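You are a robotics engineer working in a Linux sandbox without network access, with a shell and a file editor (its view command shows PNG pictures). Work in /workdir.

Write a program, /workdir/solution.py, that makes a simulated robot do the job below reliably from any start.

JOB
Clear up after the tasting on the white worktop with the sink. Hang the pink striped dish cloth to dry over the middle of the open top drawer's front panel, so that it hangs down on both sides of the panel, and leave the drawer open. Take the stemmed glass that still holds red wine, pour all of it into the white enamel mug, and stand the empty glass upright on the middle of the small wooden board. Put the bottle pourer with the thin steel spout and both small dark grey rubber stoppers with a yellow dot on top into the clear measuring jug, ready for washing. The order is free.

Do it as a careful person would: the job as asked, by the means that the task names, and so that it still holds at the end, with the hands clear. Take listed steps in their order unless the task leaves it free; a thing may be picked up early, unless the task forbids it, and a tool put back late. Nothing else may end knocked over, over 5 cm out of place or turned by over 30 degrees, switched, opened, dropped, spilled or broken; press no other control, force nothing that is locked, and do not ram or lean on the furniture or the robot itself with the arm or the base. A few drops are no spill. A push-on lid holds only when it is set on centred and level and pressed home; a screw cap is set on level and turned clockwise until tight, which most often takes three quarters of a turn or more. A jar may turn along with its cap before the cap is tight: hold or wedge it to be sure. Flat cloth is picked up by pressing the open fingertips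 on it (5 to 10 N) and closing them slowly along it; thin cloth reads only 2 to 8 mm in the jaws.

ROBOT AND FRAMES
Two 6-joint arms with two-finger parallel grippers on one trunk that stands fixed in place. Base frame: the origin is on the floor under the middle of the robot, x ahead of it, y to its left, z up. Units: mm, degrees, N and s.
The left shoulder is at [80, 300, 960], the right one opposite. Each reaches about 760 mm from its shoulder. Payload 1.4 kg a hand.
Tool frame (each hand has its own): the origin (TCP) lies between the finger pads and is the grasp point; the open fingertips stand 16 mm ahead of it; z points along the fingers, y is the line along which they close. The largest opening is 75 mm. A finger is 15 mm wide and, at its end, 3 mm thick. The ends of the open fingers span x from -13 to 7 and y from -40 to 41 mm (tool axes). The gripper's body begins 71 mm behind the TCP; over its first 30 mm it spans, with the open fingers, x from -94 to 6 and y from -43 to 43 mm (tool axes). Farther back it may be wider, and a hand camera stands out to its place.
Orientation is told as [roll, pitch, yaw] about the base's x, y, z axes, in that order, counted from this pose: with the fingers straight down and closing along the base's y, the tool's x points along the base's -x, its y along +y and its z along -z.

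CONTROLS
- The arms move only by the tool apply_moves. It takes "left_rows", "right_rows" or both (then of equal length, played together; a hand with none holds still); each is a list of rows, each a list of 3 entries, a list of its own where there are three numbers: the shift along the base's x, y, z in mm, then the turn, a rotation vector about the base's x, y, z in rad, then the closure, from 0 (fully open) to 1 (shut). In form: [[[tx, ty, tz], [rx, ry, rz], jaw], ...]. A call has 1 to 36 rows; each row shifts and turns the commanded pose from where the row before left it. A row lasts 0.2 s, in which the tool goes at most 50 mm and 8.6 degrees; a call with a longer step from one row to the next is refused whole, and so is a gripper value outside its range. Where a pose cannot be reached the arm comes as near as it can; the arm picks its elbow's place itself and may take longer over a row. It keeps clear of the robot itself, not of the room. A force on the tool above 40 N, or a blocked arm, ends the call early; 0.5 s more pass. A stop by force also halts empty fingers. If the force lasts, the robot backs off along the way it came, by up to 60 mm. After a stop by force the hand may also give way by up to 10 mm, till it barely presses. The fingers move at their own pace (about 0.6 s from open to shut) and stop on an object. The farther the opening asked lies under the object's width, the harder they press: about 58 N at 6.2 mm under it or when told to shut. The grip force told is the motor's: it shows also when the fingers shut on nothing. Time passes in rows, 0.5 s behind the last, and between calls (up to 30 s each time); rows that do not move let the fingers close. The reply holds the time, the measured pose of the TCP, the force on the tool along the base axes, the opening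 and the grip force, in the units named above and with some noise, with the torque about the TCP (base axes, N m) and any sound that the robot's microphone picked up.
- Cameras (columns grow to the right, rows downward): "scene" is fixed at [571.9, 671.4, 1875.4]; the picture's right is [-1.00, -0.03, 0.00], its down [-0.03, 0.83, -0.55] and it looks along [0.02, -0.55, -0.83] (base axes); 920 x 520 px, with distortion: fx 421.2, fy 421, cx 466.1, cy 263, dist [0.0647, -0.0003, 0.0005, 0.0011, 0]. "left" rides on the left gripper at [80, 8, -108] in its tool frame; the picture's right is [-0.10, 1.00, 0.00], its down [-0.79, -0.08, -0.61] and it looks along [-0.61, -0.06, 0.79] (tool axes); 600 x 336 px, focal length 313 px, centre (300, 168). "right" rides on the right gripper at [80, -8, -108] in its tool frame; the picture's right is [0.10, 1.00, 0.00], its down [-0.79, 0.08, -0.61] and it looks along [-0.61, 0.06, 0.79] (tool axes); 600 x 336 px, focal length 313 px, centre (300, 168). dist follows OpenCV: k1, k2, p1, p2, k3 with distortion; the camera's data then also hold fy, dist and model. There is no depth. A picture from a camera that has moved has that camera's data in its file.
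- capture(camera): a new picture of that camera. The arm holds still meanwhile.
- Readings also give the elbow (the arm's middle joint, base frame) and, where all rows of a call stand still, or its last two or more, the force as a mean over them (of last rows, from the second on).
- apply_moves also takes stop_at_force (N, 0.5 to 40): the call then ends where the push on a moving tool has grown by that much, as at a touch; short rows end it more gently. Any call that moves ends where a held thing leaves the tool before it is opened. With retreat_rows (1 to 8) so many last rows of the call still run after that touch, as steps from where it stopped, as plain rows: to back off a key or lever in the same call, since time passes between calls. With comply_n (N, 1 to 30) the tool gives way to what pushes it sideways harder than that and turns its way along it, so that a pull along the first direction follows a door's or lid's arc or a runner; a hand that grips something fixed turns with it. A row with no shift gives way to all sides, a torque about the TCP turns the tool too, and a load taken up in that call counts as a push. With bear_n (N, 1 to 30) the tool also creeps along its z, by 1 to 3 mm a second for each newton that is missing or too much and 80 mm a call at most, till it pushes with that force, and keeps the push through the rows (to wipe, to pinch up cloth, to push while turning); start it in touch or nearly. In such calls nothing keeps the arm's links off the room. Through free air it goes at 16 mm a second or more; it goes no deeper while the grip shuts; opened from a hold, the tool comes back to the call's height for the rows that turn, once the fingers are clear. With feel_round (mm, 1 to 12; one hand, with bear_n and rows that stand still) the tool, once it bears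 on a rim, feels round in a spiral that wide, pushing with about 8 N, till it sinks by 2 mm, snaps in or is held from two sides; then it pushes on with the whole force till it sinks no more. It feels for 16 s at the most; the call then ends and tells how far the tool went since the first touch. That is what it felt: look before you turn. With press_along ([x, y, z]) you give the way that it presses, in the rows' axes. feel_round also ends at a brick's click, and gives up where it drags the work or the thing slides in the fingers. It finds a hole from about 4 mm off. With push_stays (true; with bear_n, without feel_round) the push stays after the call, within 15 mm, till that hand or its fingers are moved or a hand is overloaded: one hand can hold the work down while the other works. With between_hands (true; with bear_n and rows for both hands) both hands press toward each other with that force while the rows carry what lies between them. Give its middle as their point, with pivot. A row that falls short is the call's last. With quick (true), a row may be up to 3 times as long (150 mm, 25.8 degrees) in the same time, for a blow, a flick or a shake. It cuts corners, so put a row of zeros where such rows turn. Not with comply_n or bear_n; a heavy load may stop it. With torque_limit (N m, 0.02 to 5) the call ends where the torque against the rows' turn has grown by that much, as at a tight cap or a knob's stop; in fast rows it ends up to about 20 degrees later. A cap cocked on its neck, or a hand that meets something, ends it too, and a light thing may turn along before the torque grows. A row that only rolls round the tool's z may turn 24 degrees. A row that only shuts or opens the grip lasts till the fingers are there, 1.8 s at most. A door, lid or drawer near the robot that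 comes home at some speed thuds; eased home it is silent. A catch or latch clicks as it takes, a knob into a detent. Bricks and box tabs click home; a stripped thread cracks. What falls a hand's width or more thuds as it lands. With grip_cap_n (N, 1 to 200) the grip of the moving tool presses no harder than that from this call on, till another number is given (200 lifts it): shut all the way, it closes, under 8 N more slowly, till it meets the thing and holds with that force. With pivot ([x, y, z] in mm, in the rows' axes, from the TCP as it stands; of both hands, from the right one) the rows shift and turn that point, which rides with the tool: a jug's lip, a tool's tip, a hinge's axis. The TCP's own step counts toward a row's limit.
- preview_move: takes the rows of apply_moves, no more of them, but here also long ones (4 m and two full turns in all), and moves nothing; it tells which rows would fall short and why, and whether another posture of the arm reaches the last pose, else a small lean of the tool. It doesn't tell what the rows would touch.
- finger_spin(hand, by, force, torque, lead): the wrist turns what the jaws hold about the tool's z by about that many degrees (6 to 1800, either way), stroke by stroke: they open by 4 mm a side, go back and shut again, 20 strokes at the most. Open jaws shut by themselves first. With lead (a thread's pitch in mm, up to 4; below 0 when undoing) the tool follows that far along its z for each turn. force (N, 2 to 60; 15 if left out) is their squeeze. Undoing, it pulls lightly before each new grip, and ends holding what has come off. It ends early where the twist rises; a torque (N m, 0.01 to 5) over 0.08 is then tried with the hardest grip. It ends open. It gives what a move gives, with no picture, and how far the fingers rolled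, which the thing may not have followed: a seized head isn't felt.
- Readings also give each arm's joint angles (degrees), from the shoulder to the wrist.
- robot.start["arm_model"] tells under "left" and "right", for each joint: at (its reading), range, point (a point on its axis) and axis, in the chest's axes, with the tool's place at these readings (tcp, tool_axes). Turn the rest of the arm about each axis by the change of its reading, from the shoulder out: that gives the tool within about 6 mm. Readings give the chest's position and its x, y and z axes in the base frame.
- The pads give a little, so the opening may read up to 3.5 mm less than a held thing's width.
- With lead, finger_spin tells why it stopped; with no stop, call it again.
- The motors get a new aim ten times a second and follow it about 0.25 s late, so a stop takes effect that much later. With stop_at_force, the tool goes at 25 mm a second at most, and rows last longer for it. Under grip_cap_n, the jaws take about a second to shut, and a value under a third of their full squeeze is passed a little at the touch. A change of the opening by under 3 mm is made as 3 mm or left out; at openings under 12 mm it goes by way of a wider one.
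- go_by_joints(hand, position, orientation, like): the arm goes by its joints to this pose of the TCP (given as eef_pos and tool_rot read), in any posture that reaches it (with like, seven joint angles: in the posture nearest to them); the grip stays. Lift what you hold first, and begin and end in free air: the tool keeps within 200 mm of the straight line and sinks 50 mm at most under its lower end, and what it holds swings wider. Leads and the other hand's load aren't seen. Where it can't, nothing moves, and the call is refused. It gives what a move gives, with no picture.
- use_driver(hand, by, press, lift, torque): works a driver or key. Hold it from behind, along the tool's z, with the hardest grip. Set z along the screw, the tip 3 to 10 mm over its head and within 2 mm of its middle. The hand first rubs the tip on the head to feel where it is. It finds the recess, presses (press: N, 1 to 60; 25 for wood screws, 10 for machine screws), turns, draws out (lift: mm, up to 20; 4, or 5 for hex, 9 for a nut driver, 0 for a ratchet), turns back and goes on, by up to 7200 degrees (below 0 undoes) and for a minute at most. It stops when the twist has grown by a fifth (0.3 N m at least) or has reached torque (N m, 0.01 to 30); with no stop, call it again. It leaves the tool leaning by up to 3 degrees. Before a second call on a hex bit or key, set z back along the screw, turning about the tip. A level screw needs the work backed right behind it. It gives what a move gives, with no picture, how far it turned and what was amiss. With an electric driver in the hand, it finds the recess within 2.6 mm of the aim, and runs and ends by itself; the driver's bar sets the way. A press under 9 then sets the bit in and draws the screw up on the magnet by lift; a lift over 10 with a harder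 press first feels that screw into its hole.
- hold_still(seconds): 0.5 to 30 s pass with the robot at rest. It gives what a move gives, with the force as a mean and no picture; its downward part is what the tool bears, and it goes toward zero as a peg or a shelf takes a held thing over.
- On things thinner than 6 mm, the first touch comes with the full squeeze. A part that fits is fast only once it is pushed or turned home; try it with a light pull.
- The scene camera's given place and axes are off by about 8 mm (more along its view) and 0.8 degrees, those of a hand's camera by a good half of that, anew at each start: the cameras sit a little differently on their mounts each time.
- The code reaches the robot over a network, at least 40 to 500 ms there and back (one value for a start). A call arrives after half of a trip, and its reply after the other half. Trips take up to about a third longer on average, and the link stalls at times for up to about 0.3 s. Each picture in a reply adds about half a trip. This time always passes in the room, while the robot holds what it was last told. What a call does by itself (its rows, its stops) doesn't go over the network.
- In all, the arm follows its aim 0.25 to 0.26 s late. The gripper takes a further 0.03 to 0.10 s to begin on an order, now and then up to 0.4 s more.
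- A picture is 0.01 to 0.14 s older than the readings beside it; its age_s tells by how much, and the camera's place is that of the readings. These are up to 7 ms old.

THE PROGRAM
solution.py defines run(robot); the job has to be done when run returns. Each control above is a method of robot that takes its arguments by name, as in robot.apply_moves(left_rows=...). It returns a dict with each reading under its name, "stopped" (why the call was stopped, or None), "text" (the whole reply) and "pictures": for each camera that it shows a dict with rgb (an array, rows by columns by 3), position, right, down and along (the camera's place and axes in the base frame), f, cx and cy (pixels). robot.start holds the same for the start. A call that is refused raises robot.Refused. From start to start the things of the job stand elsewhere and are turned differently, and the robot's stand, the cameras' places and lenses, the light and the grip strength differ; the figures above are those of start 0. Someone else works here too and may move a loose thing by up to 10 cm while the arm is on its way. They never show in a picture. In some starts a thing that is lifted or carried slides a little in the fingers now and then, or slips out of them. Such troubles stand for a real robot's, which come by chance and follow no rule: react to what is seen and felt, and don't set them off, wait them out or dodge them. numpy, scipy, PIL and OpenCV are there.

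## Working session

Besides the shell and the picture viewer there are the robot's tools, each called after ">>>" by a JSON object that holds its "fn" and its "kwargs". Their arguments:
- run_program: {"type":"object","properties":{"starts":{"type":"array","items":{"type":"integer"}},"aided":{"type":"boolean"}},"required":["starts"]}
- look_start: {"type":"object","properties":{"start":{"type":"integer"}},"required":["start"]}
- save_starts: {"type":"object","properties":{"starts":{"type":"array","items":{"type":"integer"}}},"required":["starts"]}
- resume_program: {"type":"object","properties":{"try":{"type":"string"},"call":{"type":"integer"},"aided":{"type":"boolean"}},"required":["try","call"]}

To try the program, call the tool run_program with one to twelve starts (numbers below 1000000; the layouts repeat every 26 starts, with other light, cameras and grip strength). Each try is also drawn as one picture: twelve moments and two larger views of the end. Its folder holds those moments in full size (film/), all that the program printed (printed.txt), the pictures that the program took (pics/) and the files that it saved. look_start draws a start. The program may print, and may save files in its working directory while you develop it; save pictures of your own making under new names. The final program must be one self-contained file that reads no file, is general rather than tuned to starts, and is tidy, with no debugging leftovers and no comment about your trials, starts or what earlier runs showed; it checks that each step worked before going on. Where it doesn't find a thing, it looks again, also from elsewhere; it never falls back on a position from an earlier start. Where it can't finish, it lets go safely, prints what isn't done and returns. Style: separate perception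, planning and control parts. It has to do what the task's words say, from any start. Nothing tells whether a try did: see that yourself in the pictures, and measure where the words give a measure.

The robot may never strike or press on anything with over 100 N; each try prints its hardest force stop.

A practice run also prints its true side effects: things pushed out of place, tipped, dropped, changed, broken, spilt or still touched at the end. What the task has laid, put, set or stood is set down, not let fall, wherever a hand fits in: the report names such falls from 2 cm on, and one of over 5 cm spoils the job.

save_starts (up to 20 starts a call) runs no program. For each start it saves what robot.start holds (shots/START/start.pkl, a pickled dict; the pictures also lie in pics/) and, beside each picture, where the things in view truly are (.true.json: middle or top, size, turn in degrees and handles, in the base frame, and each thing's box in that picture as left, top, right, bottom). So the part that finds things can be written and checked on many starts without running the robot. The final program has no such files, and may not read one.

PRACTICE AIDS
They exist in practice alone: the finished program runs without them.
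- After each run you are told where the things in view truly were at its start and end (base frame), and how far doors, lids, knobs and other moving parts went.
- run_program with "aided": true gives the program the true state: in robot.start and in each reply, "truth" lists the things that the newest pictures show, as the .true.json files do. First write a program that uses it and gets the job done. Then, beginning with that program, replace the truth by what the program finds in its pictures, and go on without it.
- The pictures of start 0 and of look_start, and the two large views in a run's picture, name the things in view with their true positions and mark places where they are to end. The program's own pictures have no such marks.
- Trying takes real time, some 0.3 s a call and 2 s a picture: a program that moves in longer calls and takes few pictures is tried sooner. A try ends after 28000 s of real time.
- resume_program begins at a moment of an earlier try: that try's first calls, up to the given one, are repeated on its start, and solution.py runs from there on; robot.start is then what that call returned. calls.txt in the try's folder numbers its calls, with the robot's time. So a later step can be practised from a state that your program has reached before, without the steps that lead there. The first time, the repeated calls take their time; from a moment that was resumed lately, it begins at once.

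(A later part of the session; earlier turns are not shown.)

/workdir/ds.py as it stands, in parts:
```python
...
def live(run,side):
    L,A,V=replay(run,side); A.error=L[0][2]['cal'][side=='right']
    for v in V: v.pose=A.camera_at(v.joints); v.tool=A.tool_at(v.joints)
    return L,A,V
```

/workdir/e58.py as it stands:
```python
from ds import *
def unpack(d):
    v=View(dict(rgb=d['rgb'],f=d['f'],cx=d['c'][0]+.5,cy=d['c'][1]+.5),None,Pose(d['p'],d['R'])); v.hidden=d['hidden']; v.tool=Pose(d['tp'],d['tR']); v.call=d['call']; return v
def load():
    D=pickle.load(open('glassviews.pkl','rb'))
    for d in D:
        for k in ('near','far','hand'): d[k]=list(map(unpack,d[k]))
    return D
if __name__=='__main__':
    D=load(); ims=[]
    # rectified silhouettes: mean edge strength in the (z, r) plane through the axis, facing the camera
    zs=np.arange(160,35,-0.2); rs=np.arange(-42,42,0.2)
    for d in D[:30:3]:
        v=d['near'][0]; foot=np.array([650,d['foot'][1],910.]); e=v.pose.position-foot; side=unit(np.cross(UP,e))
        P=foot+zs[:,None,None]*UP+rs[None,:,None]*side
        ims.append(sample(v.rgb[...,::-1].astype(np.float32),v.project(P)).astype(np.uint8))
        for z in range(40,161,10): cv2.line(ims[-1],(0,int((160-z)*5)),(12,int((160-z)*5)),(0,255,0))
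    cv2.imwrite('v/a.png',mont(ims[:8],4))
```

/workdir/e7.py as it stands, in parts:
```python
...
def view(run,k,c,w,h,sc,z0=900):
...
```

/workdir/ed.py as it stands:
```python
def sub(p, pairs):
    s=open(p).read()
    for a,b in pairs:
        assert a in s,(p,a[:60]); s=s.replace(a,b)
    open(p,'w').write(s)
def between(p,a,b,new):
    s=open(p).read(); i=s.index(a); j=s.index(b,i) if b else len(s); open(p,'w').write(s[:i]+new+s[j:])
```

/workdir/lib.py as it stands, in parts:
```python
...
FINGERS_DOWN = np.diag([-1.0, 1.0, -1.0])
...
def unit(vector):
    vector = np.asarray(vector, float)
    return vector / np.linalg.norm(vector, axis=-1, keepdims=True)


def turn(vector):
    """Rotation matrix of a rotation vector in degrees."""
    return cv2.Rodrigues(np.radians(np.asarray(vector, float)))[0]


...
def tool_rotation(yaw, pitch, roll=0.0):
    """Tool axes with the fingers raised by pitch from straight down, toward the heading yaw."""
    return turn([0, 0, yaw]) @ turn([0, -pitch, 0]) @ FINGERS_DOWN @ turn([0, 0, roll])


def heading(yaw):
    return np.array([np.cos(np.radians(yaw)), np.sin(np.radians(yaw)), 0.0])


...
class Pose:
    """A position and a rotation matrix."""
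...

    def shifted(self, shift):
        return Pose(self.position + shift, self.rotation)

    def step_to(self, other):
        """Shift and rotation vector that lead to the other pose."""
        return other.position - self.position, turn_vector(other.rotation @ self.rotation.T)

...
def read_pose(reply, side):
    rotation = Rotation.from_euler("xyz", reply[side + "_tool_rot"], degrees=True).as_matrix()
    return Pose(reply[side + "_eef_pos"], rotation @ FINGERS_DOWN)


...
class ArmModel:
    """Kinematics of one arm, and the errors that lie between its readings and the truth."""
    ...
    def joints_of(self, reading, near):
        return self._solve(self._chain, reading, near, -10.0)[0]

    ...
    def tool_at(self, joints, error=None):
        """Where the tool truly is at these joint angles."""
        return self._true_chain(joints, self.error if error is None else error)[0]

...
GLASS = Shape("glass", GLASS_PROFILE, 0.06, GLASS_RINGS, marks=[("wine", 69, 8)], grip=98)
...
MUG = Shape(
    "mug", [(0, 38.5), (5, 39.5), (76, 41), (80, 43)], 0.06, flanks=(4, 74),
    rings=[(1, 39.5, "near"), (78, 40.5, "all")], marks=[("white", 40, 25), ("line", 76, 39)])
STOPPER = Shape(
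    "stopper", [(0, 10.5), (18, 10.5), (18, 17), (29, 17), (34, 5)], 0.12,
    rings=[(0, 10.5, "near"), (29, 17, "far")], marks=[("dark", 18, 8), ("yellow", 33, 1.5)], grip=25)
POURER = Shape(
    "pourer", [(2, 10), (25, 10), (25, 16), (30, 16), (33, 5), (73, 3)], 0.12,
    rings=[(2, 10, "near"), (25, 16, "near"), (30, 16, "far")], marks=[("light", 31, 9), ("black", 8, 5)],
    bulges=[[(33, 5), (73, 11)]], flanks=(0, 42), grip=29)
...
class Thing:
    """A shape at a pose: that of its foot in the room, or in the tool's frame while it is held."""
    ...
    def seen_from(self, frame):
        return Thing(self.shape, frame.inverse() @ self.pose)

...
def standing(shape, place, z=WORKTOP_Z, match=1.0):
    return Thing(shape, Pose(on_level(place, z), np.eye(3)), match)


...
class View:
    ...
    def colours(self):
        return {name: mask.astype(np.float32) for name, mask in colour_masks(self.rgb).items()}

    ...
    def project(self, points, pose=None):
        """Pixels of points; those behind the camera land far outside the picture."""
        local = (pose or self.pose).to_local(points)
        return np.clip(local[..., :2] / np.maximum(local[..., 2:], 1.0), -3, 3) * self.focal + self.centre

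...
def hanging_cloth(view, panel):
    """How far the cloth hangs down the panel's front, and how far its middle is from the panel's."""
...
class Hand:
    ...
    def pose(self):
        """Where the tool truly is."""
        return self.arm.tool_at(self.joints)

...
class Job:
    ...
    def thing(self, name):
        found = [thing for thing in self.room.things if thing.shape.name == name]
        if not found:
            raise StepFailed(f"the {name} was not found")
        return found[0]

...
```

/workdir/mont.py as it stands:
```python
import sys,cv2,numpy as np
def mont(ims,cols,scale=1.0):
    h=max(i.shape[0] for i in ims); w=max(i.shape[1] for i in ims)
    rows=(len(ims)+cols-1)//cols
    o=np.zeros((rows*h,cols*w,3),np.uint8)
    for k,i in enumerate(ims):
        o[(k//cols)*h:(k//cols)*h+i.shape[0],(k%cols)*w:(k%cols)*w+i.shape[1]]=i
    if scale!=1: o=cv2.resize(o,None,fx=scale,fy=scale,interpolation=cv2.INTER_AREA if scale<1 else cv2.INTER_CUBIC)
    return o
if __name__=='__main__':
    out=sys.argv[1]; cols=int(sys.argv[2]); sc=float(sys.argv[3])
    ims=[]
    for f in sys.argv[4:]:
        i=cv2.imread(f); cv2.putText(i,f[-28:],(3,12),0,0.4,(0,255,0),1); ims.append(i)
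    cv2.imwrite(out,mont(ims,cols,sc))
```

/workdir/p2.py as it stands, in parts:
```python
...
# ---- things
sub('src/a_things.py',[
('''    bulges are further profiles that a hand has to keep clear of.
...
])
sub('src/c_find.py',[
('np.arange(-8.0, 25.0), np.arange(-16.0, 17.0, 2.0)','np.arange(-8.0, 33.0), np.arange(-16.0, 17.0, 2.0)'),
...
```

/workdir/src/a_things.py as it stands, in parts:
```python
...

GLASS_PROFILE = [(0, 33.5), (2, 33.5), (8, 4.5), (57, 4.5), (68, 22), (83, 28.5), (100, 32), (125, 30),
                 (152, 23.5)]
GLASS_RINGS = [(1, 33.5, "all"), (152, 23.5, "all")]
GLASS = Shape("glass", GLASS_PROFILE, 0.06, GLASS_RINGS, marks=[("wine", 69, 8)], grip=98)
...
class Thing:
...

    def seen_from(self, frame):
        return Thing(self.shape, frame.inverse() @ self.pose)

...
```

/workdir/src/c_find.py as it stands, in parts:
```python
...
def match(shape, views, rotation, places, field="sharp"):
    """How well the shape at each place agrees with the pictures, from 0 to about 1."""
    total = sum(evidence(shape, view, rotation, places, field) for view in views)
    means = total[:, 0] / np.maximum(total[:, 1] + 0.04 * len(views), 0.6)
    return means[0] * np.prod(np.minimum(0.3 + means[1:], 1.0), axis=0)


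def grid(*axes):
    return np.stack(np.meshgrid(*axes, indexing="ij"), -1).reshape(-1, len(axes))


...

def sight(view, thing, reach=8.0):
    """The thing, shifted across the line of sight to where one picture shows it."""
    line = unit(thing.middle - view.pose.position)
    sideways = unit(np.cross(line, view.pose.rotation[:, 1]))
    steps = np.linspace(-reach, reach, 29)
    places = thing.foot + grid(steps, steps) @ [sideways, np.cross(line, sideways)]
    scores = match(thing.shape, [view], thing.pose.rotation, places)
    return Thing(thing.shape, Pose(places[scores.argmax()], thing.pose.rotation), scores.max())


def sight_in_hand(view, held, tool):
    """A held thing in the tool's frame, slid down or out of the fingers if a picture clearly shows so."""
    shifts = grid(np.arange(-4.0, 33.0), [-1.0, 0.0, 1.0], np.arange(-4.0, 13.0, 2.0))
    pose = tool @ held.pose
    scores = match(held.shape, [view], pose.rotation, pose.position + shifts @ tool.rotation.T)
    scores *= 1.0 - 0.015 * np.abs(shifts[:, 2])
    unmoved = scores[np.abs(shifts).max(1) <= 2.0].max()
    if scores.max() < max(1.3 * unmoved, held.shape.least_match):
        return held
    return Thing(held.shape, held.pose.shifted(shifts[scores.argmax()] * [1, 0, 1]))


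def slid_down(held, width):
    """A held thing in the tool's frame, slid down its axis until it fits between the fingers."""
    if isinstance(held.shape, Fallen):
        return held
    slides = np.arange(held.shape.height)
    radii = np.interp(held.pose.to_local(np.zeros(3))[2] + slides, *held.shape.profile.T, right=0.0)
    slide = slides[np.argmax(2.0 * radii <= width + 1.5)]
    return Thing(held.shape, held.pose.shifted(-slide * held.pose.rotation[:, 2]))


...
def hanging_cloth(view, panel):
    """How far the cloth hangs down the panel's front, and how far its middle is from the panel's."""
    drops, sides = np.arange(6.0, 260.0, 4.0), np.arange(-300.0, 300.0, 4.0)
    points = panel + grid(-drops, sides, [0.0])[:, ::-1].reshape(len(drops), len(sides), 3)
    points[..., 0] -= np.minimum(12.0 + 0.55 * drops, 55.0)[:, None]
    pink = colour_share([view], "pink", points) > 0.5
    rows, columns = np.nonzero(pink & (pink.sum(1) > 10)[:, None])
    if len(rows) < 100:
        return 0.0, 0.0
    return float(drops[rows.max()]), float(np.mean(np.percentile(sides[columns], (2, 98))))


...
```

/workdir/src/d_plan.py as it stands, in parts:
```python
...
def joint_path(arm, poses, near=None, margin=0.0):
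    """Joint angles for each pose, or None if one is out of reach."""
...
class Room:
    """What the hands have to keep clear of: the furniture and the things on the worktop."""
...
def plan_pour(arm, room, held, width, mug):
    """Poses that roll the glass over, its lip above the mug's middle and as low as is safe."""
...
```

```bash
cd /workdir; cat > e62.py <<'E'
from ds import *
R=[]
for run in sorted(glob.glob('runs/01[3-9]_*')+glob.glob('runs/02*')):
    try: L=pickle.load(open(run+'/log.pkl','rb')); cal=L[0][2]['cal']
    except Exception: continue
    for side in ('left','right'):
        A=ArmModel(L[0][2],side); A.error=cal[side=='right']
        cmd=read_pose(L[0][2],side); prev=cmd
        for i,(n,k,r) in enumerate(L):
            if side+'_eef_pos' not in r or n=='capture': continue
            c0=cmd
            if n=='go_by_joints' and k['hand']==side:
                cmd=Pose(k['position'],Rotation.from_euler('xyz',k['orientation'],degrees=True).as_matrix()@FINGERS_DOWN)
            rows=k.get(side+'_rows')
            if rows:
                for s,w,j in rows: cmd=Pose(cmd.position+s,turn(np.degrees(w))@cmd.rotation)
            rd=read_pose(r,side); st=bool(r.get('stopped')) and 'blocked' in r['stopped']
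            if rows:
                ref=prev if st else rd
                s,w=ref.step_to(cmd)
                if st or np.linalg.norm(s)>22:
                    qm=np.array(r[side+'_joint angles'])[A.JOINTS]; q=A.joints_of(ref,qm); T=A.tool_at(q); s2,w2=T.step_to(cmd)
                    R.append((run[5:],side,i,len(rows),st,np.linalg.norm(s),np.linalg.norm(w),np.linalg.norm(s2),np.linalg.norm(w2),np.linalg.norm(prev.step_to(rd)[0]),np.linalg.norm(c0.step_to(cmd)[0]),A.joints_of(cmd,q)-q,r[side+'_force']))
            if r.get('stopped') and rows: cmd=rd
            prev=rd
pickle.dump(R,open('leads.pkl','wb'))
E
python3 e62.py; cat > e63.py <<'E'
from ds import *
R=pickle.load(open('leads.pkl','rb'))
def show(r): print(*r[:5],'read %.0f %.1f true %.0f %.1f moved %.0f cmdmoved %.0f'%r[5:11],r[11],r[12])
print('blocked'); [show(r) for r in R if r[4]]
N=[r for r in R if not r[4]]
print('by reading lead'); [show(r) for r in sorted(N,key=lambda r:-r[5])[:14]]
print('by reading lead, still'); [show(r) for r in sorted([r for r in N if r[9]<6],key=lambda r:-r[5])[:10]]
print('by true lead'); [show(r) for r in sorted(N,key=lambda r:-r[7])[:14]]
print('by true lead, still'); [show(r) for r in sorted([r for r in N if r[9]<6],key=lambda r:-r[7])[:10]]
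E
python3 e63.py
```

```text
blocked
013_start205 left 58 5 True read 47 6.1 true 80 12.6 moved 13 cmdmoved 12 [ 0.1 -2.3 -0.7 -3.1 -0.4 -0.4] [-1.0, -1.1, -0.9]
024_start315 left 71 9 True read 50 11.4 true 91 16.5 moved 6 cmdmoved 26 [-0.8 -1.9 -1.7 -1.3 -0.9 10.9] [-0.4, -0.4, -0.4]
024_start315 left 76 5 True read 41 5.1 true 78 11.5 moved 12 cmdmoved 3 [-0.1 -1.7 -1.4 -2.1 -0.1  0.2] [5.3, -1.7, -0.7]
024_start315 left 79 5 True read 51 7.8 true 88 14.2 moved 4 cmdmoved 39 [ 0.1 -1.6 -1.4 -4.8 -0.2  0.4] [-0.4, -0.3, -0.5]
024_start315 left 94 5 True read 40 5.1 true 82 11.5 moved 12 cmdmoved 2 [-0.2 -1.8 -1.  -2.2 -0.1  0.8] [-0.5, 0.4, -0.6]
024_start315 left 112 9 True read 47 11.5 true 88 16.2 moved 7 cmdmoved 27 [-0.7 -2.  -1.4 -0.8 -0.7 11.2] [-0.5, -0.4, -0.6]
024_start315 left 128 9 True read 49 11.3 true 90 16.2 moved 6 cmdmoved 27 [-0.6 -2.2 -1.2 -1.  -0.7 10.9] [-0.1, 0.0, -0.3]
025_start315 left 70 10 True read 40 11.0 true 81 15.8 moved 6 cmdmoved 12 [-0.5 -1.2 -1.3 -1.5 -0.3 10.7] [-0.4, -0.1, -0.1]
026_start321 left 60 5 True read 48 6.6 true 32 1.3 moved 26 cmdmoved 0 [ 0.3 -4.1  3.5 -6.   0.3  0.7] [4.5, -1.8, -0.1]
026_start341 left 121 8 True read 37 5.0 true 75 11.4 moved 17 cmdmoved 0 [-0.  -1.6 -0.9 -2.5 -0.1  0.2] [-0.1, -0.5, -2.0]
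026_start341 left 124 8 True read 55 8.1 true 91 14.5 moved 1 cmdmoved 38 [-0.  -1.8 -1.5 -4.7  0.2  0.4] [-0.3, -0.9, -0.4]
by reading lead
014_start208 left 97 5 False read 98 14.0 true 94 13.8 moved 2 cmdmoved 24 [ 0.5  3.8  2.3  7.9 -1.2  0.2] [-7.3, 4.5, 5.7]
014_start208 left 96 10 False read 76 10.5 true 72 10.5 moved 2 cmdmoved 28 [ 0.5  3.1  1.8  5.5 -1.4  0.2] [1.3, 0.7, 5.0]
014_start208 left 89 5 False read 50 7.8 true 46 8.0 moved 0 cmdmoved 0 [ 0.6  1.1  1.9  4.5 -1.5  0.2] [4.3, -1.0, 4.4]
014_start208 left 90 5 False read 50 7.8 true 46 8.0 moved 0 cmdmoved 0 [ 0.6  1.1  1.9  4.5 -1.5  0.2] [3.5, -0.3, 3.7]
014_start208 left 88 5 False read 50 7.8 true 46 8.0 moved 1 cmdmoved 14 [ 0.6  1.1  1.9  4.5 -1.5  0.2] [3.4, -0.7, 3.9]
014_start208 left 91 5 False read 50 7.8 true 46 8.0 moved 0 cmdmoved 0 [ 0.6  1.1  1.8  4.5 -1.6  0.2] [3.8, -0.8, 4.0]
014_start208 left 92 5 False read 50 7.8 true 46 8.0 moved 0 cmdmoved 0 [ 0.6  1.1  1.9  4.5 -1.6  0.2] [3.3, -0.9, 3.7]
014_start208 left 95 4 False read 49 7.8 true 45 8.0 moved 0 cmdmoved 0 [ 0.6  1.1  1.9  4.5 -1.5  0.2] [3.0, -0.2, 3.6]
026_start323 right 41 14 False read 48 8.4 true 40 6.1 moved 1 cmdmoved 0 [-0.1  2.8  1.5  4.  -0.6  0.1] [1.1, 0.7, 7.9]
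026_start323 right 40 11 False read 48 8.5 true 40 6.3 moved 3 cmdmoved 40 [-0.2  2.9  1.4  4.2 -0.6 -0.1] [2.9, -0.1, 8.8]
026_start321 left 59 23 False read 48 6.6 true 32 1.3 moved 138 cmdmoved 136 [ 0.3 -4.1  3.5 -6.   0.3  0.7] [8.9, -1.3, -1.7]
026_start321 left 63 8 False read 46 6.2 true 30 1.0 moved 42 cmdmoved 78 [ 0.2 -2.1 -0.5 -3.6  0.2  0.5] [8.4, -0.5, -0.7]
021_start309 left 57 25 False read 46 6.0 true 79 12.7 moved 137 cmdmoved 137 [-0.2 -2.  -1.1 -3.  -0.  -0.6] [10.3, -1.3, -1.2]
021_start309 left 58 5 False read 46 6.0 true 79 12.7 moved 0 cmdmoved 0 [-0.2 -2.  -1.1 -3.  -0.  -0.6] [9.5, -1.4, -0.9]
by reading lead, still
014_start208 left 97 5 False read 98 14.0 true 94 13.8 moved 2 cmdmoved 24 [ 0.5  3.8  2.3  7.9 -1.2  0.2] [-7.3, 4.5, 5.7]
014_start208 left 96 10 False read 76 10.5 true 72 10.5 moved 2 cmdmoved 28 [ 0.5  3.1  1.8  5.5 -1.4  0.2] [1.3, 0.7, 5.0]
014_start208 left 89 5 False read 50 7.8 true 46 8.0 moved 0 cmdmoved 0 [ 0.6  1.1  1.9  4.5 -1.5  0.2] [4.3, -1.0, 4.4]
014_start208 left 90 5 False read 50 7.8 true 46 8.0 moved 0 cmdmoved 0 [ 0.6  1.1  1.9  4.5 -1.5  0.2] [3.5, -0.3, 3.7]
014_start208 left 88 5 False read 50 7.8 true 46 8.0 moved 1 cmdmoved 14 [ 0.6  1.1  1.9  4.5 -1.5  0.2] [3.4, -0.7, 3.9]
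014_start208 left 91 5 False read 50 7.8 true 46 8.0 moved 0 cmdmoved 0 [ 0.6  1.1  1.8  4.5 -1.6  0.2] [3.8, -0.8, 4.0]
014_start208 left 92 5 False read 50 7.8 true 46 8.0 moved 0 cmdmoved 0 [ 0.6  1.1  1.9  4.5 -1.6  0.2] [3.3, -0.9, 3.7]
014_start208 left 95 4 False read 49 7.8 true 45 8.0 moved 0 cmdmoved 0 [ 0.6  1.1  1.9  4.5 -1.5  0.2] [3.0, -0.2, 3.6]
026_start323 right 41 14 False read 48 8.4 true 40 6.1 moved 1 cmdmoved 0 [-0.1  2.8  1.5  4.  -0.6  0.1] [1.1, 0.7, 7.9]
026_start323 right 40 11 False read 48 8.5 true 40 6.3 moved 3 cmdmoved 40 [-0.2  2.9  1.4  4.2 -0.6 -0.1] [2.9, -0.1, 8.8]
by true lead
014_start208 left 97 5 False read 98 14.0 true 94 13.8 moved 2 cmdmoved 24 [ 0.5  3.8  2.3  7.9 -1.2  0.2] [-7.3, 4.5, 5.7]
024_start315 left 93 9 False read 38 4.7 true 79 11.2 moved 11 cmdmoved 27 [-0.2 -1.8 -1.  -2.  -0.1  0.8] [-2.4, 0.3, -3.6]
021_start309 left 57 25 False read 46 6.0 true 79 12.7 moved 137 cmdmoved 137 [-0.2 -2.  -1.1 -3.  -0.  -0.6] [10.3, -1.3, -1.2]
021_start309 left 58 5 False read 46 6.0 true 79 12.7 moved 0 cmdmoved 0 [-0.2 -2.  -1.1 -3.  -0.  -0.6] [9.5, -1.4, -0.9]
021_start309 left 59 5 False read 45 6.0 true 79 12.7 moved 0 cmdmoved 0 [-0.2 -1.9 -1.1 -3.  -0.  -0.6] [9.8, -1.8, -0.7]
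021_start309 left 60 5 False read 45 6.0 true 79 12.7 moved 0 cmdmoved 0 [-0.2 -1.9 -1.1 -3.  -0.  -0.6] [10.0, -0.9, -2.4]
021_start309 left 61 5 False read 45 6.0 true 79 12.7 moved 0 cmdmoved 0 [-0.2 -1.9 -1.1 -3.  -0.  -0.6] [10.0, -1.5, -0.2]
021_start309 left 62 5 False read 45 6.0 true 79 12.6 moved 0 cmdmoved 0 [-0.2 -1.9 -1.1 -3.  -0.1 -0.6] [9.6, -0.9, -1.4]
024_start315 left 82 5 False read 40 5.5 true 78 12.0 moved 20 cmdmoved 48 [-0.  -1.7 -0.8 -3.   0.2  0.6] [4.2, -0.6, -2.3]
014_start211 left 78 6 False read 41 4.9 true 78 11.5 moved 6 cmdmoved 7 [ 0.3 -1.8 -1.5 -1.6  0.4 -1.1] [0.0, 1.0, -4.0]
024_start315 left 96 21 False read 40 4.8 true 77 11.2 moved 11 cmdmoved 38 [ 0.2 -1.8 -1.3 -1.8  0.3 -0.1] [-8.4, 1.9, -6.5]
024_start315 left 100 5 False read 39 5.1 true 77 11.6 moved 1 cmdmoved 2 [ 0.2 -1.8 -0.9 -2.5  0.3  0.2] [-2.0, 0.9, -4.2]
024_start315 left 101 5 False read 39 5.4 true 77 11.8 moved 2 cmdmoved 2 [ 0.2 -1.7 -0.7 -2.9  0.3  0.4] [3.0, 0.2, -3.0]
014_start211 left 74 6 False read 41 5.0 true 77 11.6 moved 6 cmdmoved 8 [ 0.3 -1.9 -1.1 -1.9  0.2 -1. ] [-0.4, 0.9, -4.2]
by true lead, still
014_start208 left 97 5 False read 98 14.0 true 94 13.8 moved 2 cmdmoved 24 [ 0.5  3.8  2.3  7.9 -1.2  0.2] [-7.3, 4.5, 5.7]
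021_start309 left 58 5 False read 46 6.0 true 79 12.7 moved 0 cmdmoved 0 [-0.2 -2.  -1.1 -3.  -0.  -0.6] [9.5, -1.4, -0.9]
021_start309 left 59 5 False read 45 6.0 true 79 12.7 moved 0 cmdmoved 0 [-0.2 -1.9 -1.1 -3.  -0.  -0.6] [9.8, -1.8, -0.7]
021_start309 left 60 5 False read 45 6.0 true 79 12.7 moved 0 cmdmoved 0 [-0.2 -1.9 -1.1 -3.  -0.  -0.6] [10.0, -0.9, -2.4]
021_start309 left 61 5 False read 45 6.0 true 79 12.7 moved 0 cmdmoved 0 [-0.2 -1.9 -1.1 -3.  -0.  -0.6] [10.0, -1.5, -0.2]
021_start309 left 62 5 False read 45 6.0 true 79 12.6 moved 0 cmdmoved 0 [-0.2 -1.9 -1.1 -3.  -0.1 -0.6] [9.6, -0.9, -1.4]
014_start211 left 78 6 False read 41 4.9 true 78 11.5 moved 6 cmdmoved 7 [ 0.3 -1.8 -1.5 -1.6  0.4 -1.1] [0.0, 1.0, -4.0]
024_start315 left 100 5 False read 39 5.1 true 77 11.6 moved 1 cmdmoved 2 [ 0.2 -1.8 -0.9 -2.5  0.3  0.2] [-2.0, 0.9, -4.2]
024_start315 left 101 5 False read 39 5.4 true 77 11.8 moved 2 cmdmoved 2 [ 0.2 -1.7 -0.7 -2.9  0.3  0.4] [3.0, 0.2, -3.0]
014_start211 left 74 6 False read 41 5.0 true 77 11.6 moved 6 cmdmoved 8 [ 0.3 -1.9 -1.1 -1.9  0.2 -1. ] [-0.4, 0.9, -4.2]
```

```bash
cd /workdir; cat > e64.py <<'E'
from ds import *
import os
C={}
for run in sorted(glob.glob('runs/01[3-9]_*')+glob.glob('runs/02*')):
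    try: L=pickle.load(open(run+'/log.pkl','rb')); cal=L[0][2]['cal']
    except Exception: continue
    st={k:v for k,v in L[0][2].items() if k!='truth'}
    C[int(run.split('start')[1])%26]=(run,st,cal)
pickle.dump(C,open('cals.pkl','wb'))
for k in sorted(C): print(k,C[k][0],C[k][2][0][[3,4,5,9,10,11]],C[k][2][1][[3,4,5,9,10,11]])
E
python3 e64.py
cat > e65.py <<'E'
from ds import *
C=pickle.load(open('cals.pkl','rb'))
for k in sorted(C,key=lambda k:C[k][2][0][9]):
    run,st,cal=C[k]; A=ArmModel(st,'left'); A.error=cal[0]; dy=-50*(k in (6,11,21))
    mug=standing(MUG,np.array([770.+float(sys.argv[1]),190+dy])); room=Room(576,None,[mug,standing(POURER,np.array([687,310+dy])),standing(STOPPER,np.array([610,280+dy]))])
    held=Thing(GLASS,Pose([-4,0,-98.],np.eye(3))).seen_from(Pose(np.zeros(3),tool_rotation(0,83)))
    try: P=plan_pour(A,room,held,61.7,mug)
    except StepFailed as e: print(k,e); continue
    Q=joint_path(A,P); print(k,'%.0f'%cal[0][9],'pitch %.0f'%np.degrees(np.arccos(-P[-1].rotation[2,2])),len(P),np.array([q[2] for q in Q]).round(),np.array([p.position[2] for p in P]).round())
E
python3 e65.py 0
```

```text
0 runs/024_start312 [ 0.4  0.4  3.6  0.9  1.1 -0.1] [ 1.1  0.4 -1.4  2.4  2.4 -1.5]
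1 runs/024_start313 [-1.   0.7 -0.  -4.4 -2.4  0.4] [ 1.6  3.5 -2.8  2.4  4.3 -2.5]
2 runs/024_start314 [ 3.2 -0.4 -2.8 15.8 -2.3 -2.5] [-0.4  2.3 -0.2 -2.6  1.2 -1.5]
3 runs/026_start367 [ 5.8  1.3 -2.5 26.  -2.6 -6.1] [-1.4  0.8  1.1 -3.6  0.1 -1.3]
4 runs/024_start316 [ 1.2  1.4  4.1  8.3 -0.4 -2.8] [ 2.7 -0.5 -2.5 12.6 -1.1 -1. ]
5 runs/024_start317 [-0.3 -1.4 -0.9 -2.  -1.3  1.5] [-0.2  0.  -0.5 -2.5 -0.1  0.2]
6 runs/026_start318 [ 3.3  0.4  2.  12.7 -0.2 -2.2] [-1.3  1.1 -0.3 -8.1  4.  -2.1]
7 runs/025_start319 [ 4.9 -0.4 -0.9 16.6 -0.5 -1.1] [ 1.1 -0.9  1.1  0.9  0.4 -2. ]
8 runs/026_start320 [ 3.9 -1.7 -1.3 14.2 -0.6 -2.8] [-1.1 -0.2 -1.6 -9.2  2.1 -0.8]
9 runs/026_start321 [ -6.1  -0.4   1.  -25.5  -1.    3.3] [ 4.1 -1.4  1.8 14.5 -0.7 -4.9]
10 runs/026_start322 [ 0.2  0.4  1.8 -0.2 -2.4  3.4] [ -2.9   1.   -1.4 -16.7   8.6  -1.9]
11 runs/026_start323 [ 4.   2.2  0.6 16.1 -3.3 -3.3] [ 3.3 -3.3  1.4 12.8 -3.6 -5.7]
12 runs/017_start220 [ -2.5   0.3   1.3 -11.   -0.9   2. ] [-0.7  1.7 -2.9 -6.7  7.   0.2]
13 runs/017_start221 [ 2.5 -1.1 -4.9  8.2 -2.8 -2.1] [-1.5 -0.7 -0.3 -8.4  3.1  0.8]
14 runs/021_start300 [-1.7 -3.   2.  -7.2  4.5  3.5] [ 1.3  0.6 -4.   2.7  5.7 -0.4]
15 runs/021_start301 [ 0.4  0.5  4.3  2.4  1.2 -2. ] [ 1.6  0.1 -1.8  4.9  3.4 -1.8]
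16 runs/021_start302 [ 4.  -0.9  1.8 14.8  1.4 -5. ] [ -3.    0.4   0.9 -14.1   2.2   0.6]
17 runs/021_start303 [ 2.  -2.4  1.3  6.2  2.6 -2.1] [ 0.2  0.7 -2.2  1.4  3.6 -0.1]
18 runs/021_start304 [-0.5 -1.2  2.1 -3.   1.   0.2] [ -2.7   0.9   2.6 -15.4  -1.    0.8]
19 runs/023_start305 [ -3.3  -1.3   0.2 -13.9   0.7   3.8] [-0.1  1.4  0.7 -2.1 -0.3 -0.7]
20 runs/021_start306 [ -3.5   0.5   3.9 -15.6   3.1   1.2] [-0.1 -1.  -0.2 -1.3  1.5 -2.2]
21 runs/021_start307 [ 1.9 -2.7 -0.  13.   2.9 -2. ] [ 1.5 -0.2 -0.9  8.3  0.5 -2. ]
22 runs/023_start230 [ 3.3 -2.5  2.5 13.9  3.1 -4.2] [ 3.2 -0.8 -0.8 11.9  0.6 -2.8]
23 runs/025_start335 [ 6.2 -2.4 -2.9 24.8 -0.1 -6.6] [-0.2  0.2 -1.8 -2.6  0.1 -1.1]
24 runs/026_start336 [ 0.4 -2.5  0.6  0.3  2.7  2.5] [ 3.1  0.  -1.3 10.5  0.9 -1.4]
25 runs/024_start311 [ 2.8 -1.  -1.6 12.2 -1.1 -4. ] [-0.9 -0.1 -0.4 -4.7  1.2 -1.1]
9 -25 pitch 92 10 [25. 38. 42. 44. 45. 45. 45. 44. 44. 43.] [1066. 1049. 1051. 1051. 1054. 1062. 1075. 1086. 1089. 1096.]
20 -16 pitch 92 11 [38. 47. 49. 51. 52. 52. 52. 51. 51. 50. 50.] [1066. 1049. 1051. 1051. 1054. 1062. 1075. 1086. 1089. 1096. 1103.]
19 -14 pitch 92 10 [40. 48. 51. 52. 53. 53. 53. 52. 52. 52.] [1066. 1049. 1051. 1051. 1054. 1062. 1075. 1086. 1089. 1096.]
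12 -11 pitch 92 10 [43. 50. 53. 54. 55. 55. 55. 54. 54. 54.] [1066. 1049. 1051. 1051. 1054. 1062. 1075. 1086. 1089. 1096.]
14 -7 pitch 92 11 [45. 52. 54. 56. 57. 57. 57. 56. 56. 55. 55.] [1066. 1049. 1051. 1051. 1054. 1062. 1075. 1086. 1089. 1096. 1103.]
1 -4 pitch 92 10 [47. 54. 57. 58. 59. 59. 59. 58. 58. 57.] [1066. 1049. 1051. 1051. 1054. 1062. 1075. 1086. 1089. 1096.]
18 -3 pitch 92 11 [48. 55. 57. 58. 59. 60. 59. 58. 58. 58. 58.] [1066. 1049. 1051. 1051. 1054. 1062. 1075. 1086. 1089. 1096. 1103.]
5 -2 pitch 92 10 [49. 56. 58. 59. 60. 60. 60. 59. 59. 59.] [1066. 1049. 1051. 1051. 1054. 1062. 1075. 1086. 1089. 1096.]
10 -0 pitch 92 11 [51. 57. 59. 60. 61. 61. 61. 60. 60. 60. 60.] [1066. 1049. 1051. 1051. 1054. 1062. 1075. 1086. 1089. 1096. 1103.]
24 0 pitch 92 10 [51. 57. 59. 60. 61. 61. 61. 60. 60. 60.] [1066. 1049. 1051. 1051. 1054. 1062. 1075. 1086. 1089. 1096.]
0 1 pitch 92 11 [51. 57. 59. 61. 62. 62. 61. 61. 61. 60. 60.] [1066. 1049. 1051. 1051. 1054. 1062. 1075. 1086. 1089. 1096. 1103.]
15 2 pitch 92 11 [51. 58. 60. 61. 62. 62. 62. 61. 61. 61. 60.] [1066. 1049. 1051. 1051. 1054. 1062. 1075. 1086. 1089. 1096. 1103.]
17 6 pitch 92 10 [54. 60. 62. 63. 64. 64. 64. 63. 63. 63.] [1066. 1049. 1051. 1051. 1054. 1062. 1075. 1086. 1089. 1096.]
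13 8 pitch 92 11 [50. 56. 63. 65. 66. 66. 65. 65. 65. 64. 64.] [1090. 1085. 1059. 1051. 1054. 1062. 1075. 1086. 1089. 1096. 1103.]
4 8 pitch 92 11 [55. 61. 63. 64. 65. 65. 65. 64. 64. 63. 63.] [1066. 1049. 1051. 1051. 1054. 1062. 1075. 1086. 1089. 1096. 1103.]
25 12 pitch 92 10 [57. 63. 65. 66. 67. 67. 67. 66. 66. 66.] [1066. 1049. 1051. 1051. 1054. 1062. 1075. 1086. 1089. 1096.]
6 13 pitch 92 11 [52. 58. 60. 62. 62. 63. 62. 61. 62. 61. 61.] [1066. 1049. 1051. 1051. 1054. 1062. 1075. 1086. 1089. 1096. 1103.]
21 13 pitch 92 10 [51. 57. 59. 61. 62. 62. 61. 61. 61. 60.] [1066. 1049. 1051. 1051. 1054. 1062. 1075. 1086. 1089. 1096.]
22 14 pitch 92 11 [58. 64. 66. 67. 68. 68. 67. 67. 67. 66. 66.] [1066. 1049. 1051. 1051. 1054. 1062. 1075. 1086. 1089. 1096. 1103.]
8 14 pitch 92 10 [58. 64. 66. 67. 68. 68. 68. 67. 67. 67.] [1066. 1049. 1051. 1051. 1054. 1062. 1075. 1086. 1089. 1096.]
16 15 pitch 92 11 [58. 64. 66. 68. 68. 69. 68. 67. 67. 67. 67.] [1066. 1049. 1051. 1051. 1054. 1062. 1075. 1086. 1089. 1096. 1103.]
2 16 pitch 92 11 [54. 59. 66. 68. 69. 69. 68. 68. 68. 67. 67.] [1090. 1085. 1059. 1051. 1054. 1062. 1075. 1086. 1089. 1096. 1103.]
11 16 pitch 92 10 [54. 60. 62. 63. 64. 65. 64. 63. 63. 63.] [1066. 1049. 1051. 1051. 1054. 1062. 1075. 1086. 1089. 1096.]
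7 17 pitch 92 10 [60. 66. 68. 69. 70. 70. 69. 69. 69. 68.] [1066. 1049. 1051. 1051. 1054. 1062. 1075. 1086. 1089. 1096.]
23 25 pitch 92 11 [58. 63. 70. 72. 72. 73. 72. 72. 72. 71. 71.] [1090. 1085. 1059. 1051. 1054. 1062. 1075. 1086. 1089. 1096. 1103.]
3 26 pitch 92 11 [59. 64. 70. 72. 73. 73. 73. 72. 72. 72. 71.] [1090. 1085. 1059. 1051. 1054. 1062. 1075. 1086. 1089. 1096. 1103.]
```

```bash
cd /workdir; cat > e66.py <<'E'
from ds import *
import re
ims=[]
for run in sys.argv[1:]:
    txt=open(run+'/detail.txt').read(); m=re.search(r'#(\d+) hanging_cloth (.*)',txt)
    if not m: continue
    p=re.search(r'get_bearings \S+ \[(.*?)\]',txt); panel=np.array(list(map(float,p[1].split())))
    L,A,V=live(run,'right'); v=[v for v in V if v.call>=int(m[1])][0]; print(run,m[2],hanging_cloth(v,panel))
    im=v.rgb[...,::-1].copy(); im[v.colours['pink']>0]=im[v.colours['pink']>0]*0.6+np.array([100,0,0])
    for d in (0,50,100,150,200,250):
        P=panel+[[-min(12+.55*d,55),y,-d] for y in range(-300,301,20)]
        for u in v.project(P): cv2.circle(im,tuple(np.round(u).astype(int)),1,(0,255,0),-1)
    ims.append(np.ascontiguousarray(im[::-1,::-1]))
cv2.imwrite('v/a.png',mont(ims[:6],3))
E
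python3 e66.py runs/026_start341 runs/026_start367 runs/026_start322 runs/026_start321 runs/026_start318 runs/026_start320; grep -h hanging_cloth runs/02*/detail.txt | awk '{print $3}' | tr -d '(,' | sort -n | tr '\n' ' '
```

```text
runs/026_start341 (222.0, -14.440000000000055) (222.0, -14.0)
runs/026_start367 (174.0, -8.0) (174.0, -8.0)
runs/026_start322 (182.0, -18.0) (182.0, -18.0)
runs/026_start321 (190.0, 4.0) (190.0, 4.0)
runs/026_start318 (166.0, -15.079999999999998) (166.0, -15.119999999999997)
runs/026_start320 (190.0, -6.0) (190.0, -5.8400000000001455)
0.0 0.0 0.0 0.0 66.0 94.0 98.0 142.0 146.0 154.0 158.0 158.0 158.0 162.0 166.0 166.0 166.0 174.0 174.0 178.0 182.0 182.0 182.0 182.0 182.0 182.0 186.0 186.0 186.0 186.0 190.0 190.0 190.0 190.0 190.0 190.0 198.0 198.0 198.0 222.0 
```

View /workdir/v/a.png

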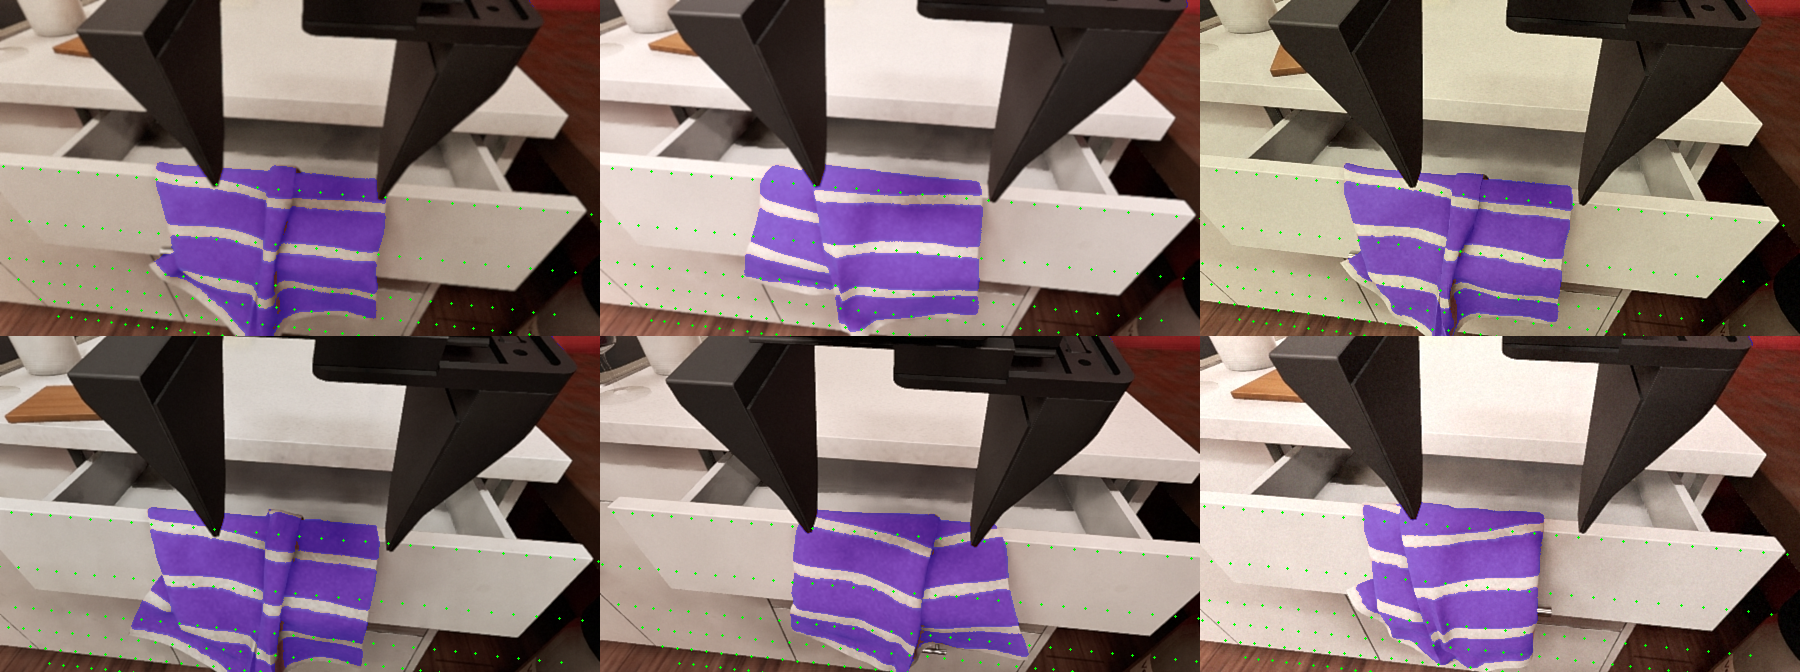

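```bash
cd /workdir; cp -r src src_bak26; cat > p1.py <<'E'
from ed import *
sub('src/a_things.py',[
("""GLASS_PROFILE = [(0, 33.5), (2, 33.5), (8, 4.5), (57, 4.5), (68, 22), (83, 28.5), (100, 32), (125, 30),
                 (152, 23.5)]
GLASS_RINGS = [(1, 33.5, "all"), (152, 23.5, "all")]""",
"""GLASS_PROFILE = [(0, 33.5), (2, 33.5), (8, 4.5), (54, 4.5), (66, 22), (83, 27.5), (100, 30.5), (125, 28.5),
                 (152, 22.5)]
GLASS_RINGS = [(1, 33.5, "all"), (152, 22.5, "all")]"""),
("""    def seen_from(self, frame):""","""    def shifted(self, shift):
        return Thing(self.shape, self.pose.shifted(shift), self.match)

    def seen_from(self, frame):"""),
])
between('src/c_find.py','def sight(view','def sight_in_hand','''def sight(view, thing, reach=8.0, depth=0.0):
    """The thing where one picture shows it: within reach across the line of sight, within depth along it."""
    line = unit(thing.middle - view.pose.position)
    sideways = unit(np.cross(line, view.pose.rotation[:, 1]))
    steps, depths = np.linspace(-reach, reach, 29), np.arange(-depth, depth + 1.0, 2.0)
    places = thing.foot + grid(steps, steps, depths) @ [sideways, np.cross(line, sideways), line]
    scores = match(thing.shape, [view], thing.pose.rotation, places, "broad" if depth else "sharp")
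    return Thing(thing.shape, Pose(places[scores.argmax()], thing.pose.rotation), scores.max())


''')
sub('src/c_find.py',[
("""    rows, columns = np.nonzero(pink & (pink.sum(1) > 10)[:, None])
    if len(rows) < 100:
        return 0.0, 0.0
    return float(drops[rows.max()]), float(np.mean(np.percentile(sides[columns], (2, 98))))""",
"""    pink &= (pink.sum(1) > 10)[:, None]
    if pink.sum() < 100:
        return 0.0, 0.0
    lowest = (pink * drops[:, None]).max(0)
    ends = np.percentile(sides[np.nonzero(pink)[1]], (2, 98))
    return float(np.median(lowest[lowest > 0])), float(ends.mean())"""),
("Thing(held.shape, held.pose.shifted(shifts[scores.argmax()] * [1, 0, 1]))","held.shifted(shifts[scores.argmax()] * [1, 0, 1])"),
("Thing(held.shape, held.pose.shifted(-slide * held.pose.rotation[:, 2]))","held.shifted(-slide * held.pose.rotation[:, 2])"),
])
E
python3 p1.py; cat ed.py; ./build.sh src/dev_log.py x5.py; cat > e67.py <<'E'
from e58 import *
D=load(); rng=np.random.default_rng(0); T=[];F=[]
for d in D:
    for v in d['near']:
        t=standing(GLASS,d['foot']); s=sight(v,t,12.,22.); T.append([*(s.foot-t.foot),s.match*100])
        for k in range(3):
            off=rng.uniform(25,90)*heading(rng.choice([0,180])+rng.normal(0,25)); t2=t.shifted(off)
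            s=sight(v,t2,12.,22.); line=unit(t2.middle-v.pose.position); sh=s.foot-t2.foot; al=sh@line
            F.append([*off[:2],al,np.linalg.norm(sh-al*line),np.linalg.norm(s.foot-t.foot),s.match*100])
T=np.array(T);F=np.array(F); print(T.mean(0),T.std(0),T.min(0),T.max(0))
print(F[np.argsort(-F[:,-1])[:30]])
E
time python3 e67.py;  python3 e66.py runs/02[456]_* 2>/dev/null | cut -c1-100
```

```text
def sub(p, pairs):
    s=open(p).read()
    for a,b in pairs:
        assert a in s,(p,a[:60]); s=s.replace(a,b)
    open(p,'w').write(s)
def between(p,a,b,new):
    s=open(p).read(); i=s.index(a); j=s.index(b,i) if b else len(s); open(p,'w').write(s[:i]+new+s[j:])
[ 5.2 -0.8  2.9 22.9] [3.  1.2 1.7 2.8] [-1.1 -3.7 -1.4 17.8] [13.4  2.5  9.2 29.3]
[[ 25.7  -7.7 -22.    6.9   5.1  28.6]
 [ 25.5  -4.9 -22.    6.9   4.4  25.5]
 [ 31.8 -12.  -22.    9.1  11.1  25.2]
 [ 24.1  -8.8 -20.    8.8   5.   24.1]
 [ 30.1   1.1 -22.   11.5   7.8  23.6]
 [ 27.8   9.1 -20.   14.7   6.   22.8]
 [ 39.6   2.  -22.   13.4  16.7  22.4]
 [ 33.    4.3 -22.   14.1  10.1  22.4]
 [ 30.7 -15.  -22.   12.1  11.3  22.1]
 [ 36.1  -5.  -22.   13.1  15.1  21.1]
 [ 25.4  -6.  -22.   10.4   5.6  20.5]
 [ 23.3 -14.1 -22.   13.4   5.6  20.5]
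 [ 34.8  -7.7 -22.    9.5  13.3  19.8]
 [ 25.5   4.  -22.   11.7   4.   19.3]
 [ 33.4 -17.3 -22.   13.3  14.4  19.2]
 [ 32.7   6.  -22.   14.6   8.4  19. ]
 [ 24.4 -15.4 -22.   13.4   6.2  17.9]
 [ 36.4   2.6 -22.   14.3  12.4  17.5]
 [ 63.5  -9.6  10.   17.   74.2  17.2]
 [-22.5  11.6  22.   11.7   1.9  16.6]
 [ 38.3 -11.4 -22.   12.   17.7  15.6]
 [ 41.5   4.  -22.   17.   17.2  14.8]
 [ 45.1  -2.6 -22.   13.4  21.9  14.7]
 [ 47.9 -21.7 -22.   13.3  28.7  14.6]
 [ 49.1  -8.3  16.   14.7  65.5  14.4]
 [ 46.5  -8.1 -22.    7.8  24.4  14.3]
 [ 37.6 -12.9 -22.   12.7  16.7  14.2]
 [-32.3   0.1  22.   14.7   6.7  14. ]
 [ 33.8  11.    6.   15.8  37.9  13.7]
 [ 45.5   0.9 -22.   17.   22.7  13.5]]
runs/024_start310 (178.0, -14.0) (134.0, -14.0)
runs/024_start311 (182.0, -18.0) (140.0, -18.0)
runs/024_start312 (190.0, -12.0) (162.0, -12.0)
runs/024_start313 (182.0, -10.0) (134.0, -10.0)
runs/024_start314 (174.0, -18.0) (134.0, -18.0)
runs/024_start315 (146.0, -16.0) (120.0, -16.0)
runs/024_start316 (190.0, -12.0) (138.0, -12.0)
runs/024_start317 (186.0, -22.0) (166.0, -22.0)
runs/025_start310 (158.0, -2.7600000000002183) (138.0, -2.7200000000002547)
runs/025_start315 (186.0, -8.0) (126.0, -8.0)
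runs/025_start319 (166.0, -10.0) (154.0, -10.0)
runs/025_start335 (190.0, -2.0) (154.0, -2.0)
runs/026_start318 (166.0, -15.079999999999998) (122.0, -15.119999999999997)
runs/026_start320 (190.0, -6.0) (172.0, -5.8400000000001455)
runs/026_start321 (190.0, 4.0) (150.0, 4.0)
runs/026_start322 (182.0, -18.0) (138.0, -18.0)
runs/026_start323 (182.0, -2.0) (138.0, -2.0)
runs/026_start336 (186.0, 8.0) (156.0, 8.0)
runs/026_start341 (222.0, -14.440000000000055) (150.0, -14.0)
runs/026_start367 (174.0, -8.0) (132.0, -8.0)
real	2m26.782s
user	1m58.742s
sys	0m32.414s
```

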